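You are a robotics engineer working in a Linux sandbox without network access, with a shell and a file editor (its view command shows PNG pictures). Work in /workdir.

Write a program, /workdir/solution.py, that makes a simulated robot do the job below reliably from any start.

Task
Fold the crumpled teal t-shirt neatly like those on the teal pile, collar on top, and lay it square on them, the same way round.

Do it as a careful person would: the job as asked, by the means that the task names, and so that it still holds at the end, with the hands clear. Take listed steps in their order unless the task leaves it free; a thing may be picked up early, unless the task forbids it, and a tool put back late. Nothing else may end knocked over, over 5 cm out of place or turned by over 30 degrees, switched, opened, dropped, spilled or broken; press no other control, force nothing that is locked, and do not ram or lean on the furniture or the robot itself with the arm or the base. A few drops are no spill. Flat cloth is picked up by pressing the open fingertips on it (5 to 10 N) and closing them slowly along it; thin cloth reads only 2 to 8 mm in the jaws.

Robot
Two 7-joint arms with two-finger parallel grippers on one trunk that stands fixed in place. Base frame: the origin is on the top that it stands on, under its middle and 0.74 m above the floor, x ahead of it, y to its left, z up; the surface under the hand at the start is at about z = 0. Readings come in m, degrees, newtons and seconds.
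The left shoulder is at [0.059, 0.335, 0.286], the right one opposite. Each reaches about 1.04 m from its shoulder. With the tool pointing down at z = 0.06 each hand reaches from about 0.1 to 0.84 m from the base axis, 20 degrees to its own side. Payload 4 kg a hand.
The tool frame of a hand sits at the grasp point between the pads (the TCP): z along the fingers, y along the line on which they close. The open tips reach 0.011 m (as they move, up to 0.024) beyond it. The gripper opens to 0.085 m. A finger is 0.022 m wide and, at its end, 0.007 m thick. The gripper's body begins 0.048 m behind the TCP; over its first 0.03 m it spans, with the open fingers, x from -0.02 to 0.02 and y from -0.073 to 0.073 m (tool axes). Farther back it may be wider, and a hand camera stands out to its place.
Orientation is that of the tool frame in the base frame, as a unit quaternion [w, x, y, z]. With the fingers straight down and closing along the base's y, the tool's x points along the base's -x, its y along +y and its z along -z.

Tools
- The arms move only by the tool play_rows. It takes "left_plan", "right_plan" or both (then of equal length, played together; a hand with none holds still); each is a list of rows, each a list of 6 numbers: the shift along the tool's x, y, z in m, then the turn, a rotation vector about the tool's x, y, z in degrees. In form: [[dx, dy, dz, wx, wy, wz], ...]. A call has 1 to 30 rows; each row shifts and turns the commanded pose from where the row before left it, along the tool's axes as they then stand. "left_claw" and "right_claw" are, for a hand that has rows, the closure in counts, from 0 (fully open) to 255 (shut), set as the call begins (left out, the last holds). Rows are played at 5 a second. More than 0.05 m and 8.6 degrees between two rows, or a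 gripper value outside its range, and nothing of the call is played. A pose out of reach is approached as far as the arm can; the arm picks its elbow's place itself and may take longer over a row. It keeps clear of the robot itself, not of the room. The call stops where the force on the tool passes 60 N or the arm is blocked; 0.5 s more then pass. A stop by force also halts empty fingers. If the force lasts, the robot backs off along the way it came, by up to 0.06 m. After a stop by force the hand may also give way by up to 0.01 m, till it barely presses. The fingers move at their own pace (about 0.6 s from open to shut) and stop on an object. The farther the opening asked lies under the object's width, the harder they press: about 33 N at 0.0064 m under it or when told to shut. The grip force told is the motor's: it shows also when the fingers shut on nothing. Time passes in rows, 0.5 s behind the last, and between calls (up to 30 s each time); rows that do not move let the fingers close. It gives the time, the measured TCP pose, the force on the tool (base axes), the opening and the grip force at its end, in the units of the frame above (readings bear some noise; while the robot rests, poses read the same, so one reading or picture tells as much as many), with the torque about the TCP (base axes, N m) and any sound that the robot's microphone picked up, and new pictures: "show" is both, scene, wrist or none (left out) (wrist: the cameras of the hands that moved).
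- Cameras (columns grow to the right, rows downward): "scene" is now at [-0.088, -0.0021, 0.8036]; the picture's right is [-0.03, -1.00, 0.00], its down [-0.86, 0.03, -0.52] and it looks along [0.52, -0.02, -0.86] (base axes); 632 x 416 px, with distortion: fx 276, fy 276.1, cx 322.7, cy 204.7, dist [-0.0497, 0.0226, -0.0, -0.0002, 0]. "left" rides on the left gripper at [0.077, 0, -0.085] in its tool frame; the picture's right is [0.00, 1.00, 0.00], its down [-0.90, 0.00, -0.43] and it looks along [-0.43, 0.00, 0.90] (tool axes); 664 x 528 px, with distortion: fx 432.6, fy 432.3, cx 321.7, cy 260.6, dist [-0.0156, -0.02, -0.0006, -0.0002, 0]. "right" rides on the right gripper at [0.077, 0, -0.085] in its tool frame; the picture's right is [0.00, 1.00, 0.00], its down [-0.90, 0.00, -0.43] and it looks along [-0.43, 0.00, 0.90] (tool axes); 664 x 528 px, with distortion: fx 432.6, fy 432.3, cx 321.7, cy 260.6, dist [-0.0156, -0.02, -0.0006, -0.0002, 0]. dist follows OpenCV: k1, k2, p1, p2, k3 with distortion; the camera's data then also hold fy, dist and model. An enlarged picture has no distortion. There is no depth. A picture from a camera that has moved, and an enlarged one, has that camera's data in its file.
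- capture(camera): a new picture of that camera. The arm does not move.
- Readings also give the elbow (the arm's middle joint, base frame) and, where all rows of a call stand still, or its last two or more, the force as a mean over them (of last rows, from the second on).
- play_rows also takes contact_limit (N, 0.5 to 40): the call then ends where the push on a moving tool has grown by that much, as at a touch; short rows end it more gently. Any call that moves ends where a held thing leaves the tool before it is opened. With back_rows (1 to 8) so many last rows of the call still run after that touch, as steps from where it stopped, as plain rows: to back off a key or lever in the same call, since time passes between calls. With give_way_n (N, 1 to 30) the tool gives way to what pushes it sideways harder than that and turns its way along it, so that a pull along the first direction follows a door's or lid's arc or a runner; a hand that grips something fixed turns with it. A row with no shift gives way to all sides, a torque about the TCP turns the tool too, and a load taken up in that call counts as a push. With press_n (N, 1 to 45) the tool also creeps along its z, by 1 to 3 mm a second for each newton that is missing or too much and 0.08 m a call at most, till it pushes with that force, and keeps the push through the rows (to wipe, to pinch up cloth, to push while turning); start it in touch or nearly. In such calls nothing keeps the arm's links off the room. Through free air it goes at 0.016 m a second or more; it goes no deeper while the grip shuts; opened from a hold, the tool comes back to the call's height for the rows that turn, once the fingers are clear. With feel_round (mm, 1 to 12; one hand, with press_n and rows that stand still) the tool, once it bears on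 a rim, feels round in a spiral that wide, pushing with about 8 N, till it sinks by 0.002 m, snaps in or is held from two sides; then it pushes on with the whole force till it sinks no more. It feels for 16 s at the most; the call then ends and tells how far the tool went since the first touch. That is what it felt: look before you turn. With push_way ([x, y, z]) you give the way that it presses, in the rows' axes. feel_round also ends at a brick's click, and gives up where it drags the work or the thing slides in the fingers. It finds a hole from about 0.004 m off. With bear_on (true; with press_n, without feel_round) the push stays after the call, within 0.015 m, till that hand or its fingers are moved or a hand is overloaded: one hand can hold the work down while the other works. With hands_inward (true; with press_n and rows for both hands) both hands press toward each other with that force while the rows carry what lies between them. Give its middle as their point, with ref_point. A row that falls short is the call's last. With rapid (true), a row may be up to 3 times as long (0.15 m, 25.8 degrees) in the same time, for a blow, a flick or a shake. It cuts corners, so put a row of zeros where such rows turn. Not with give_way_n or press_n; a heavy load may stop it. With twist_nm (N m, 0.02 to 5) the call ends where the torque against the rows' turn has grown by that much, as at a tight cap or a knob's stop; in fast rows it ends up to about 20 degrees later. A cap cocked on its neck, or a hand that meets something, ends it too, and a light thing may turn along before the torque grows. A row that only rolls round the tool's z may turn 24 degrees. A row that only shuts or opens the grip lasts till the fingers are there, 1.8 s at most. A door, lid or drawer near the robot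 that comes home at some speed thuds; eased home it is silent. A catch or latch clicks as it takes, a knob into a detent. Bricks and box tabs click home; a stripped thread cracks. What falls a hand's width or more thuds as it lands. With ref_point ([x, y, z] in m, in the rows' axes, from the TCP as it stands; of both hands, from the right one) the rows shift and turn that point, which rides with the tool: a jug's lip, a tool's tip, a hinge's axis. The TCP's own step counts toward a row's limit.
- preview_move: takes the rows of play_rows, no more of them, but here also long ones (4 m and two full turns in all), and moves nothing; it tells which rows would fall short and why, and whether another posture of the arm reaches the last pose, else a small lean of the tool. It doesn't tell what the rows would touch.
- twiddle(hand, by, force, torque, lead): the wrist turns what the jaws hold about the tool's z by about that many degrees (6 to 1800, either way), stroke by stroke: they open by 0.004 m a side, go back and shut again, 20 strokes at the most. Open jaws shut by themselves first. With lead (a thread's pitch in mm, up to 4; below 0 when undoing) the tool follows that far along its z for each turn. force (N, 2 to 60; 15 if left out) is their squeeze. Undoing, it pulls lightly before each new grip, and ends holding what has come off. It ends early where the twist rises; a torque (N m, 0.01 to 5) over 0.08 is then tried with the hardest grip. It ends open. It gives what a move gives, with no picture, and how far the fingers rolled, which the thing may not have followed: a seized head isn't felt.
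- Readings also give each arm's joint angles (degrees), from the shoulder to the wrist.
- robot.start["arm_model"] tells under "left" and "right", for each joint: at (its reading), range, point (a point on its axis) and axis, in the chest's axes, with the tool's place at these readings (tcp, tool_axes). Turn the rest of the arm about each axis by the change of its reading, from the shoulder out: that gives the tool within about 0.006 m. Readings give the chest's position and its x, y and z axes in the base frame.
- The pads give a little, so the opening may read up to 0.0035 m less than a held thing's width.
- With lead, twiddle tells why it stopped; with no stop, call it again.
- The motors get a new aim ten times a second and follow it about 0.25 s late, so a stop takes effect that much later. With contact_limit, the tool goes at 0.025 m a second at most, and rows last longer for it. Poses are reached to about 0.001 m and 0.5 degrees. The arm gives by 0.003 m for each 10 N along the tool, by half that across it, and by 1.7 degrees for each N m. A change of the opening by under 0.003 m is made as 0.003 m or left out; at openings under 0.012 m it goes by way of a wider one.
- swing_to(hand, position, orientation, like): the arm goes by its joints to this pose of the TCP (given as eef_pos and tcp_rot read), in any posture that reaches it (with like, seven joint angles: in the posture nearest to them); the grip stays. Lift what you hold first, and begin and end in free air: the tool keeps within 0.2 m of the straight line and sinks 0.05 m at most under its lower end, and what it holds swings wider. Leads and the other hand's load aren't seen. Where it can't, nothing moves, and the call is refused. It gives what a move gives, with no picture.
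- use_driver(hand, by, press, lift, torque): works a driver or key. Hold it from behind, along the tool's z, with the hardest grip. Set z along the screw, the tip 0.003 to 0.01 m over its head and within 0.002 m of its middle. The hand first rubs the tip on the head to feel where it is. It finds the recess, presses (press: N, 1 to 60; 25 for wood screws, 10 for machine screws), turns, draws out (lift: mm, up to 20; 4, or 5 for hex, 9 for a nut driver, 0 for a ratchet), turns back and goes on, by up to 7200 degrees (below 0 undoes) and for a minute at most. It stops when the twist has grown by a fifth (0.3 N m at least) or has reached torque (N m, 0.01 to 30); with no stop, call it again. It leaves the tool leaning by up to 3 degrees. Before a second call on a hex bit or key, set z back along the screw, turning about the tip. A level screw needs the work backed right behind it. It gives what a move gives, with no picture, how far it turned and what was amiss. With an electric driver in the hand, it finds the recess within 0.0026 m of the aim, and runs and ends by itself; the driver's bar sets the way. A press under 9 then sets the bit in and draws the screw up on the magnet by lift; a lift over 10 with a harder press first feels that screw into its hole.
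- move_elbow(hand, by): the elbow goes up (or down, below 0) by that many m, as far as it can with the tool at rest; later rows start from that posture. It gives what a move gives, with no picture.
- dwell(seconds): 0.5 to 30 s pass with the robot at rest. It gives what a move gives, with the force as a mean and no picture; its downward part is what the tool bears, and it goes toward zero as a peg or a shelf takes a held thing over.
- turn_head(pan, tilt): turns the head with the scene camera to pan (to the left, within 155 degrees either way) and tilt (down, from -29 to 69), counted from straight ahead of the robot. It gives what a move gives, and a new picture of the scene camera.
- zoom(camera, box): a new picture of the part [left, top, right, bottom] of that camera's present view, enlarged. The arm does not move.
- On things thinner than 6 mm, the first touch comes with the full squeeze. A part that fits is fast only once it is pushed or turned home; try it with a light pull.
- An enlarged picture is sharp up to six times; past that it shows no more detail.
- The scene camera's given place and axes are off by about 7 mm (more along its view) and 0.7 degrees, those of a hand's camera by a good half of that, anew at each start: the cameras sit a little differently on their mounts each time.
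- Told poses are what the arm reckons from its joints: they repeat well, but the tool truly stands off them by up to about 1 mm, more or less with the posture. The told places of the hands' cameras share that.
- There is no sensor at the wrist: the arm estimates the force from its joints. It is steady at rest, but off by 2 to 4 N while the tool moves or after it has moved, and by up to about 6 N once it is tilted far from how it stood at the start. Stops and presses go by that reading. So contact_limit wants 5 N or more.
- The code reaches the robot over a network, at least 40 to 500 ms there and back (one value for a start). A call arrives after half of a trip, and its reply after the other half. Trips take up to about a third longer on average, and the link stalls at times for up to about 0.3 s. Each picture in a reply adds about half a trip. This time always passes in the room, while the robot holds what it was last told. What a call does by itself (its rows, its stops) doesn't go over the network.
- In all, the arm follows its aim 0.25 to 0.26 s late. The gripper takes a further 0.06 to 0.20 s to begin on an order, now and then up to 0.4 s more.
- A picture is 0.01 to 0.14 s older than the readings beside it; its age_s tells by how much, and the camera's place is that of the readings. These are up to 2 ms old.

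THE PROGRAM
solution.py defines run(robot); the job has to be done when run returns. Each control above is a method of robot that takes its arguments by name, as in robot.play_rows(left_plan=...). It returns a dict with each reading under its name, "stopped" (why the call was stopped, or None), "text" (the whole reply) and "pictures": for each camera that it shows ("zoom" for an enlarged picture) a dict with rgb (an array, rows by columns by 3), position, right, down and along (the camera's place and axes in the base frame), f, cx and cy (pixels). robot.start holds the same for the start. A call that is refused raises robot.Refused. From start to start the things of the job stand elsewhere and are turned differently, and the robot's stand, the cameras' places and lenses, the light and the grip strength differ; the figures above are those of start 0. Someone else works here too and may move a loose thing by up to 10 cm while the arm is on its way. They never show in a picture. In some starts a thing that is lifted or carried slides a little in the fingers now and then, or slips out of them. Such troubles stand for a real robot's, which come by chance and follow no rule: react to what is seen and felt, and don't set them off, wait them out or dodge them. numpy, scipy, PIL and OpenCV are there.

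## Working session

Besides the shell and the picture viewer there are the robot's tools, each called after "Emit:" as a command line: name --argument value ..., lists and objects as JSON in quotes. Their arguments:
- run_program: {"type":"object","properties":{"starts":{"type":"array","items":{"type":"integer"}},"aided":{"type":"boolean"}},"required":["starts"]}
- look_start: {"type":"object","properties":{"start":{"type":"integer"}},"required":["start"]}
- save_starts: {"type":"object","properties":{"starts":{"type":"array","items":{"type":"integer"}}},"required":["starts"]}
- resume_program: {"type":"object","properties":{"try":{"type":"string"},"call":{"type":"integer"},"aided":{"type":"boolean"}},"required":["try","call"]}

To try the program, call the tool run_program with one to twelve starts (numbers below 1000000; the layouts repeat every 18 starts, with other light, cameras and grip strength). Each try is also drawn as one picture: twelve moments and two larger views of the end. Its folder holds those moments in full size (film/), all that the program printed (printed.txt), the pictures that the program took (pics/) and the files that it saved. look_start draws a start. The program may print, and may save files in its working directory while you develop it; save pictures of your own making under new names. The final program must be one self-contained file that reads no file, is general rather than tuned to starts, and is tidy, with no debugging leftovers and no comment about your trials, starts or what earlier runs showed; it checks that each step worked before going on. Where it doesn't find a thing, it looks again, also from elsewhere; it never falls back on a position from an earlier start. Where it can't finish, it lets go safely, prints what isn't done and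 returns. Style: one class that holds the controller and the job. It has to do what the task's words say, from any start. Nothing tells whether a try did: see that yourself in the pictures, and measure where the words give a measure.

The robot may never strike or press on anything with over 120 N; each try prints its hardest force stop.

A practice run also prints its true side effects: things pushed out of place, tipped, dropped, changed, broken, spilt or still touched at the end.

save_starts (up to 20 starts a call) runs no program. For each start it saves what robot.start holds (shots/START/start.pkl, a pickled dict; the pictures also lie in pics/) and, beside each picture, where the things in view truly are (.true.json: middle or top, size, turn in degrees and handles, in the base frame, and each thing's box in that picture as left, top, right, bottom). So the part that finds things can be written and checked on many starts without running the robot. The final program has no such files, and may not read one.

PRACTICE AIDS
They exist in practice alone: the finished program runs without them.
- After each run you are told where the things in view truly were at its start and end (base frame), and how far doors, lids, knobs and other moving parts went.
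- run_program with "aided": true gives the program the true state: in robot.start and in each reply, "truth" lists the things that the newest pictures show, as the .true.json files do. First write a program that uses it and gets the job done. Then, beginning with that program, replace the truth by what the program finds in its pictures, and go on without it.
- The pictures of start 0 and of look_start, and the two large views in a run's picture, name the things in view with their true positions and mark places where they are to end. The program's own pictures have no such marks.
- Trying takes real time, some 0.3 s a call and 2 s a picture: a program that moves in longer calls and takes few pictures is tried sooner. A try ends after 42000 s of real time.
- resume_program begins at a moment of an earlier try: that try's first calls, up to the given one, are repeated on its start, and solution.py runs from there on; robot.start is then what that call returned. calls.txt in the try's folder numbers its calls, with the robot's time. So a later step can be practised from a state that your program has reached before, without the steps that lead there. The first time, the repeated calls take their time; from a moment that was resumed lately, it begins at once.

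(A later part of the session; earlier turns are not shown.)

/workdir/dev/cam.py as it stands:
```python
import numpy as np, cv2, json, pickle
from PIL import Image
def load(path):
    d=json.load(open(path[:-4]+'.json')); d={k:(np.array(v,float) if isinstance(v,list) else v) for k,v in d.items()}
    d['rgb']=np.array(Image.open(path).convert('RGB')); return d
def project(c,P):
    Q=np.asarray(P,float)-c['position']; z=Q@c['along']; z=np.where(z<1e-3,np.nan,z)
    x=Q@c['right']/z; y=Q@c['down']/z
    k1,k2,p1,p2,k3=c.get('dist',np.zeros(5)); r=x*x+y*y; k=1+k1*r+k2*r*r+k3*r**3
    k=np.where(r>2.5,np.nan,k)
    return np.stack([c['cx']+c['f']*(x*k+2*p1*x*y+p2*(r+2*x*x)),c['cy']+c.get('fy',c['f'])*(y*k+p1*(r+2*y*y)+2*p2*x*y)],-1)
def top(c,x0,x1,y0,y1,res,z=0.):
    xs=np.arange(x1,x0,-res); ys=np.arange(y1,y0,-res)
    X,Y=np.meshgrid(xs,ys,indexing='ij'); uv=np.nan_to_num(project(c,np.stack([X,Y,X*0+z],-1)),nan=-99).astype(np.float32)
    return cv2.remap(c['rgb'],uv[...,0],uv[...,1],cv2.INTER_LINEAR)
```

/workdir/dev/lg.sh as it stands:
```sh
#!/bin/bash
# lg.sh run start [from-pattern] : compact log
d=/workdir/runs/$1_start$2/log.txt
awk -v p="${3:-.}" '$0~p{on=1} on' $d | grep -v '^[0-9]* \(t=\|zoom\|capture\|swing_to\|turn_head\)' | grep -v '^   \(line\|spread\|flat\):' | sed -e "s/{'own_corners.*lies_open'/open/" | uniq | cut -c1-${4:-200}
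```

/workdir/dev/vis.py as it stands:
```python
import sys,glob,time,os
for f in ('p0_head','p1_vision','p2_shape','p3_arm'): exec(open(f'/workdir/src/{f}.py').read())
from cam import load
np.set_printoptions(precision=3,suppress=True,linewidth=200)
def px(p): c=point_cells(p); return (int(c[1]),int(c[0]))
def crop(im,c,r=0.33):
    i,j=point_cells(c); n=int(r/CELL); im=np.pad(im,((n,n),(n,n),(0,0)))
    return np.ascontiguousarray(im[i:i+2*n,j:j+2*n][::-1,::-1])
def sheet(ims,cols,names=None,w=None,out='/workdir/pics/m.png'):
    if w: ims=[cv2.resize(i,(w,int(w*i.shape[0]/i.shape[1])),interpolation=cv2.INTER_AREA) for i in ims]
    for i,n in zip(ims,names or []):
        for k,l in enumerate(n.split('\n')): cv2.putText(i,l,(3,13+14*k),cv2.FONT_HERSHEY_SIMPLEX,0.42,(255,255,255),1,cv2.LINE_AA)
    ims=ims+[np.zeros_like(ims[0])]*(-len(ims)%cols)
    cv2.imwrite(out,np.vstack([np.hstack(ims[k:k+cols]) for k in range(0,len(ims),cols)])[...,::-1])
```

View /workdir/pics/m.png

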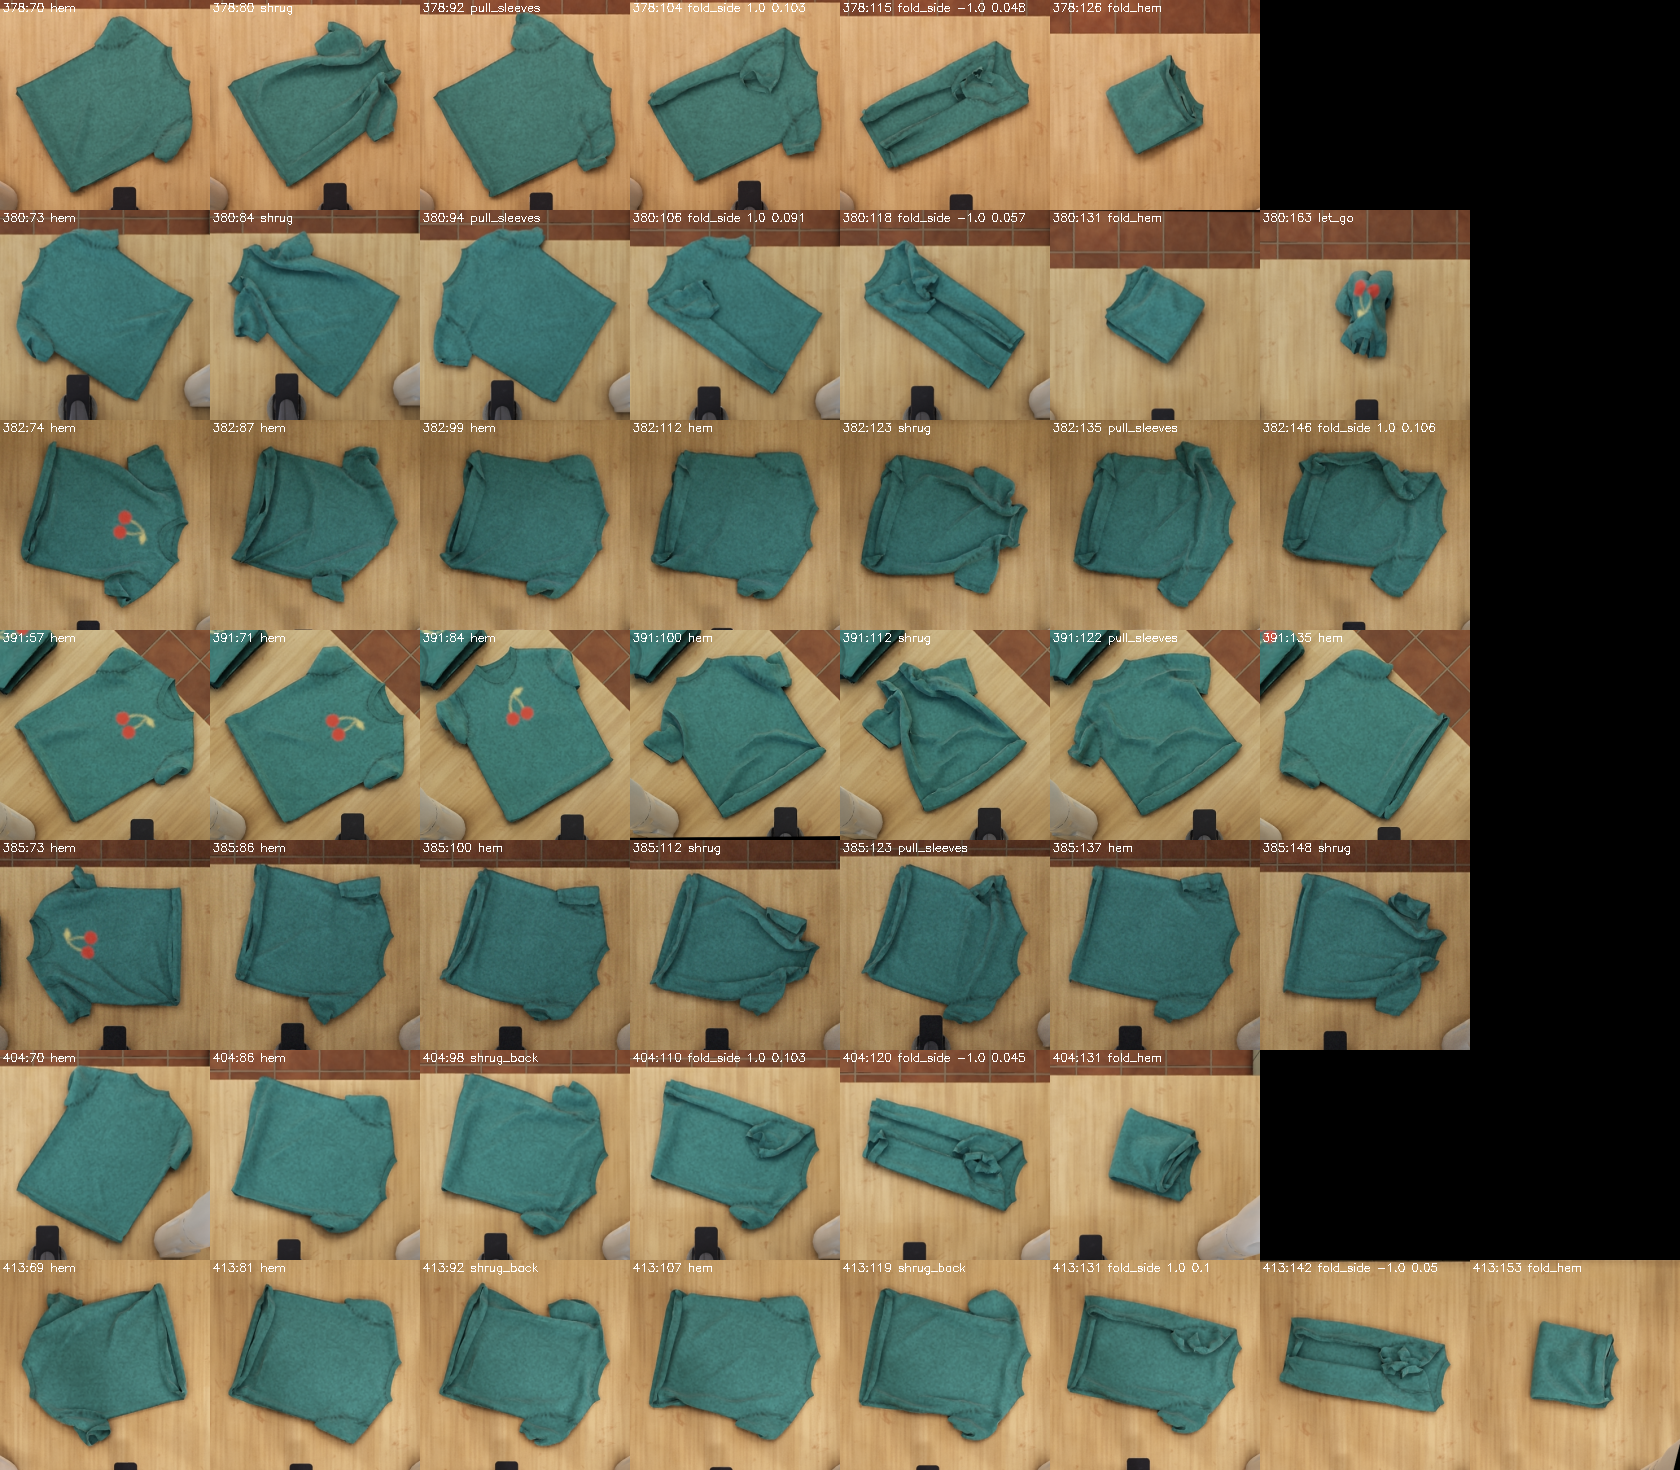

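```bash
cd /workdir/dev; for s in 393 391 397; do echo "=== $s"; ./lg.sh 009 $s . 260 | grep -v "not clear" | head -70; done
```

```text
=== 393
{'hem': (0.032, 0.014, 25), 'side': (0.036, 0.013, 30, 0.7), 'up': (0.04, 0.014, 20), 'carry': (0.045, 0.008, 20), 'uncurl': True}
== survey
   pile {'centre': [0.334, 0.144], 'length': 0.221, 'width': 0.181, 'angle': 181.883, 'top': 0.037, 'mark': [0.394, 0.144], 'origin': [0.445, 0.147]} [([0.332, 0.143, 0.031], 91.0), ([0.334, 0.14, 0.01], 89.0)]
   hub [ 0.338 -0.21 ] 
   LOOK 23 at=[0.311, -0.28] area=0.033 print=0.0000 open: 0.24, 'top_z': 0.073}
== draw_out
== take_far_tip
   LOOK 30 at=[0.444, -0.072] area=0.045 print=0.0000 open: 0.31, 'top_z': 0.055}
   front_faces_robot False
   LOOK 44 at=[0.395, -0.263] area=0.097 print=0.0000 open: 0.65, 'top_z': 0.041}
== draw_out
== take_far_tip
   LOOK 51 at=[0.325, -0.193] area=0.068 print=0.0000 open: 0.45, 'top_z': 0.048}
   front_faces_robot False
   LOOK 65 at=[0.411, -0.258] area=0.061 print=0.0000 open: 0.43, 'top_z': 0.036}
== spread_by_cuff
   front_faces_robot False
   LOOK 79 at=[0.397, -0.267] area=0.097 print=0.0000 open: 0.63, 'top_z': 0.033}
== spread_by_hem
   front_faces_robot False
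   LOOK 93 at=[0.322, -0.207] area=0.132 print=0.0014 open: 0.88, 'top_z': 0.036}
   FRAME o=[ 0.178 -0.064] a=-44.8 L=0.419 W=0.315 neck=-0.014 res=4.0 left=[164. 157. 158. 189. 138.] right=[158. 157. 157. 190. 157.] out=[35, 39] drop=[25. 20.]
   fold_on False
== spread_by_hem
   front_faces_robot True
   LOOK 107 at=[0.316, -0.141] area=0.116 print=0.0000 open: 0.79, 'top_z': 0.043}
   FRAME o=[ 0.151 -0.049] a=-30.2 L=0.392 W=0.305 neck=0.010 res=6.4 left=[118. 159. 158. 208.  93.] right=[156. 152. 151. 189.  63.] out=[50, 37] drop=[22. 27.]
   fold_on False
== spread_by_hem
   front_faces_robot True
   LOOK 120 at=[0.366, -0.138] area=0.115 print=0.0000 open: 0.78, 'top_z': 0.038}
   FRAME o=[0.329 0.041] a=-79.0 L=0.385 W=0.308 neck=0.018 res=8.0 left=[159. 150. 154. 187.  85.] right=[153. 155. 151. 170.  36.] out=[31, 19] drop=[20. 27.]
   fold_on False
== spread_by_hem
   has_moved True
SAY Starting this step again: the shirt has been moved
== let_go
   LOOK 126 at=[0.366, -0.138] area=0.115 print=0.0000 open: 0.78, 'top_z': 0.038}
== spread_by_hem
   has_moved True
SAY Starting this step again: the shirt has been moved
== let_go
   LOOK 133 at=[0.366, -0.138] area=0.115 print=0.0000 open: 0.78, 'top_z': 0.038}
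== draw_out
   has_moved True
SAY Starting this step again: the shirt has been moved
== let_go
   LOOK 139 at=[0.366, -0.138] area=0.115 print=0.0000 open: 0.78, 'top_z': 0.038}
== draw_out
   has_moved True
SAY Starting this step again: the shirt has been moved
== let_go
   LOOK 145 at=[0.366, -0.138] area=0.115 print=0.0000 open: 0.78, 'top_z': 0.038}
== draw_out
   has_moved True
SAY Starting this step again: the shirt has been moved
== let_go
   LOOK 151 at=[0.366, -0.138] area=0.115 print=0.0000 open: 0.78, 'top_z': 0.038}
== draw_out
   has_moved True
SAY Starting this step again: the shirt has been moved
== let_go
   LOOK 157 at=[0.366, -0.138] area=0.115 print=0.0000 open: 0.78, 'top_z': 0.038}
== draw_out
   has_moved True
SAY Starting this step again: the shirt has been moved
== let_go
   LOOK 164 at=[0.366, -0.138] area=0.115 print=0.0000 open: 0.78, 'top_z': 0.038}
== draw_out
   has_moved True
=== 391
{'hem': (0.032, 0.014, 25), 'side': (0.036, 0.013, 30, 0.7), 'up': (0.04, 0.014, 20), 'carry': (0.045, 0.008, 20), 'uncurl': True}
== survey
   pile {'centre': [0.55, 0.358], 'length': 0.221, 'width': 0.181, 'angle': 136.757, 'top': 0.038, 'mark': [0.591, 0.316], 'origin': [0.63, 0.282]} [([0.548, 0.361, 0.031], 46.0), ([0.547, 0.358, 0.01], 44.0)]
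   hub [0.288 0.027] 
   LOOK 23 at=[0.185, 0.07] area=0.034 print=0.0000 open: 0.24, 'top_z': 0.073}
== draw_out
== take_far_tip
   LOOK 30 at=[0.445, 0.01] area=0.052 print=0.0000 open: 0.34, 'top_z': 0.052}
   front_faces_robot False
   LOOK 43 at=[0.408, 0.13] area=0.096 print=0.0000 open: 0.66, 'top_z': 0.036}
== spread_by_hem
   front_faces_robot False
   LOOK 57 at=[0.322, 0.078] area=0.131 print=0.0012 open: 0.87, 'top_z': 0.031}
   FRAME o=[0.219 0.255] a=-59.5 L=0.420 W=0.313 neck=-0.012 res=2.6 left=[156. 157. 158. 181. 152.] right=[156. 157. 158. 181. 149.] out=[29, 35] drop=[15. 19.]
   fold_on False
== spread_by_hem
   front_faces_robot True
   LOOK 71 at=[0.302, 0.081] area=0.133 print=0.0011 open: 0.88, 'top_z': 0.029}
   FRAME o=[0.203 0.259] a=-60.6 L=0.419 W=0.316 neck=-0.012 res=3.0 left=[163. 158. 158. 191. 159.] right=[158. 158. 159. 185. 154.] out=[41, 38] drop=[18. 17.]
   fold_on False
== spread_by_hem
   front_faces_robot True
   LOOK 84 at=[0.326, 0.12] area=0.131 print=0.0011 open: 0.87, 'top_z': 0.038}
   FRAME o=[0.151 0.026] a=27.6 L=0.408 W=0.323 neck=-0.006 res=1.8 left=[160. 162. 161. 196. 142.] right=[160. 161. 160. 189. 129.] out=[37, 33] drop=[16. 19.]
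   fold_on False
== spread_by_hem
   front_faces_robot True
   LOOK 100 at=[0.302, 0.13] area=0.124 print=0.0000 open: 0.83, 'top_z': 0.034}
   FRAME o=[0.145 0.026] a=32.8 L=0.388 W=0.315 neck=0.012 res=4.3 left=[156. 158. 159. 214.  89.] right=[162. 157. 159. 206.  75.] out=[70, 48] drop=[20. 18.]
   folding cost 5.485498721827426
== shrug
   LOOK 112 at=[0.299, 0.123] area=0.097 print=0.0000 open: 0.65, 'top_z': 0.037}
   FRAME o=[0.16  0.026] a=34.3 L=0.376 W=0.295 neck=0.010 res=16.7 left=[158. 146. 112. 167.  73.] right=[161. 146. 126. 150.  23.] out=[19, 21] drop=[64. 55.]
== pull_sleeves
   LOOK 122 at=[0.312, 0.132] area=0.122 print=0.0000 open: 0.81, 'top_z': 0.03}
   FRAME o=[0.16  0.024] a=36.7 L=0.383 W=0.311 neck=0.000 res=3.9 left=[160. 155. 153. 174.  71.] right=[158. 155. 200. 184.  59.] out=[61, 75] drop=[18. 25.]
   fold_on False
== spread_by_hem
   front_faces_robot True
   LOOK 135 at=[0.343, 0.075] area=0.125 print=0.0000 open: 0.83, 'top_z': 0.028}
   FRAME o=[ 0.24  -0.083] a=57.4 L=0.387 W=0.321 neck=0.006 res=3.2 left=[156. 161. 161. 197.  87.] right=[166. 161. 165. 193.  74.] out=[36, 39] drop=[18. 18.]
   folding cost 4.43062467788089
== shrug
GUARD
=== 397
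{'hem': (0.032, 0.014, 25), 'side': (0.036, 0.013, 30, 0.7), 'up': (0.04, 0.014, 20), 'carry': (0.045, 0.008, 20), 'uncurl': True}
== survey
   pile {'centre': [0.333, 0.343], 'length': 0.22, 'width': 0.181, 'angle': 181.533, 'top': 0.037, 'mark': [0.393, 0.343], 'origin': [0.443, 0.346]} [([0.332, 0.343, 0.031], 91.0), ([0.334, 0.34, 0.01], 89.0)]
   hub [ 0.325 -0.01 ] 
   LOOK 23 at=[0.351, -0.024] area=0.035 print=0.0000 open: 0.24, 'top_z': 0.073}
== draw_out
== take_far_tip
   LOOK 29 at=[0.397, -0.079] area=0.062 print=0.0000 open: 0.42, 'top_z': 0.052}
   front_faces_robot True
   LOOK 42 at=[0.264, -0.018] area=0.069 print=0.0000 open: 0.47, 'top_z': 0.043}
== spread_by_cuff
   front_faces_robot False
   LOOK 56 at=[0.351, -0.029] area=0.089 print=0.0000 open: 0.6, 'top_z': 0.042}
== spread_by_cuff
   front_faces_robot False
   LOOK 69 at=[0.4, -0.01] area=0.082 print=0.0000 open: 0.55, 'top_z': 0.034}
== draw_out
== take_far_tip
   LOOK 76 at=[0.412, 0.046] area=0.056 print=0.0000 open: 0.36, 'top_z': 0.043}
   LOOK 84 at=[0.411, 0.045] area=0.055 print=0.0000 open: 0.36, 'top_z': 0.043}
   front_faces_robot False
   LOOK 97 at=[0.412, -0.069] area=0.048 print=0.0000 open: 0.33, 'top_z': 0.045}
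== draw_out
== take_far_tip
   LOOK 104 at=[0.41, -0.078] area=0.060 print=0.0000 open: 0.39, 'top_z': 0.053}
   front_faces_robot False
   LOOK 117 at=[0.42, -0.081] area=0.073 print=0.0000 open: 0.48, 'top_z': 0.041}
== draw_out
== take_far_tip
   LOOK 124 at=[0.394, -0.066] area=0.063 print=0.0000 open: 0.4, 'top_z': 0.067}
   front_faces_robot False
   LOOK 138 at=[0.405, -0.062] area=0.076 print=0.0000 open: 0.5, 'top_z': 0.047}
== spread_by_cuff
   front_faces_robot False
   LOOK 152 at=[0.438, 0.008] area=0.055 print=0.0000 open: 0.38, 'top_z': 0.036}
== draw_out
GUARD
```

```bash
cd /workdir/dev; python3 looks.py 009 393,397,382,391,385,413,417 170 - 0.33
```

```text
(no output)
```

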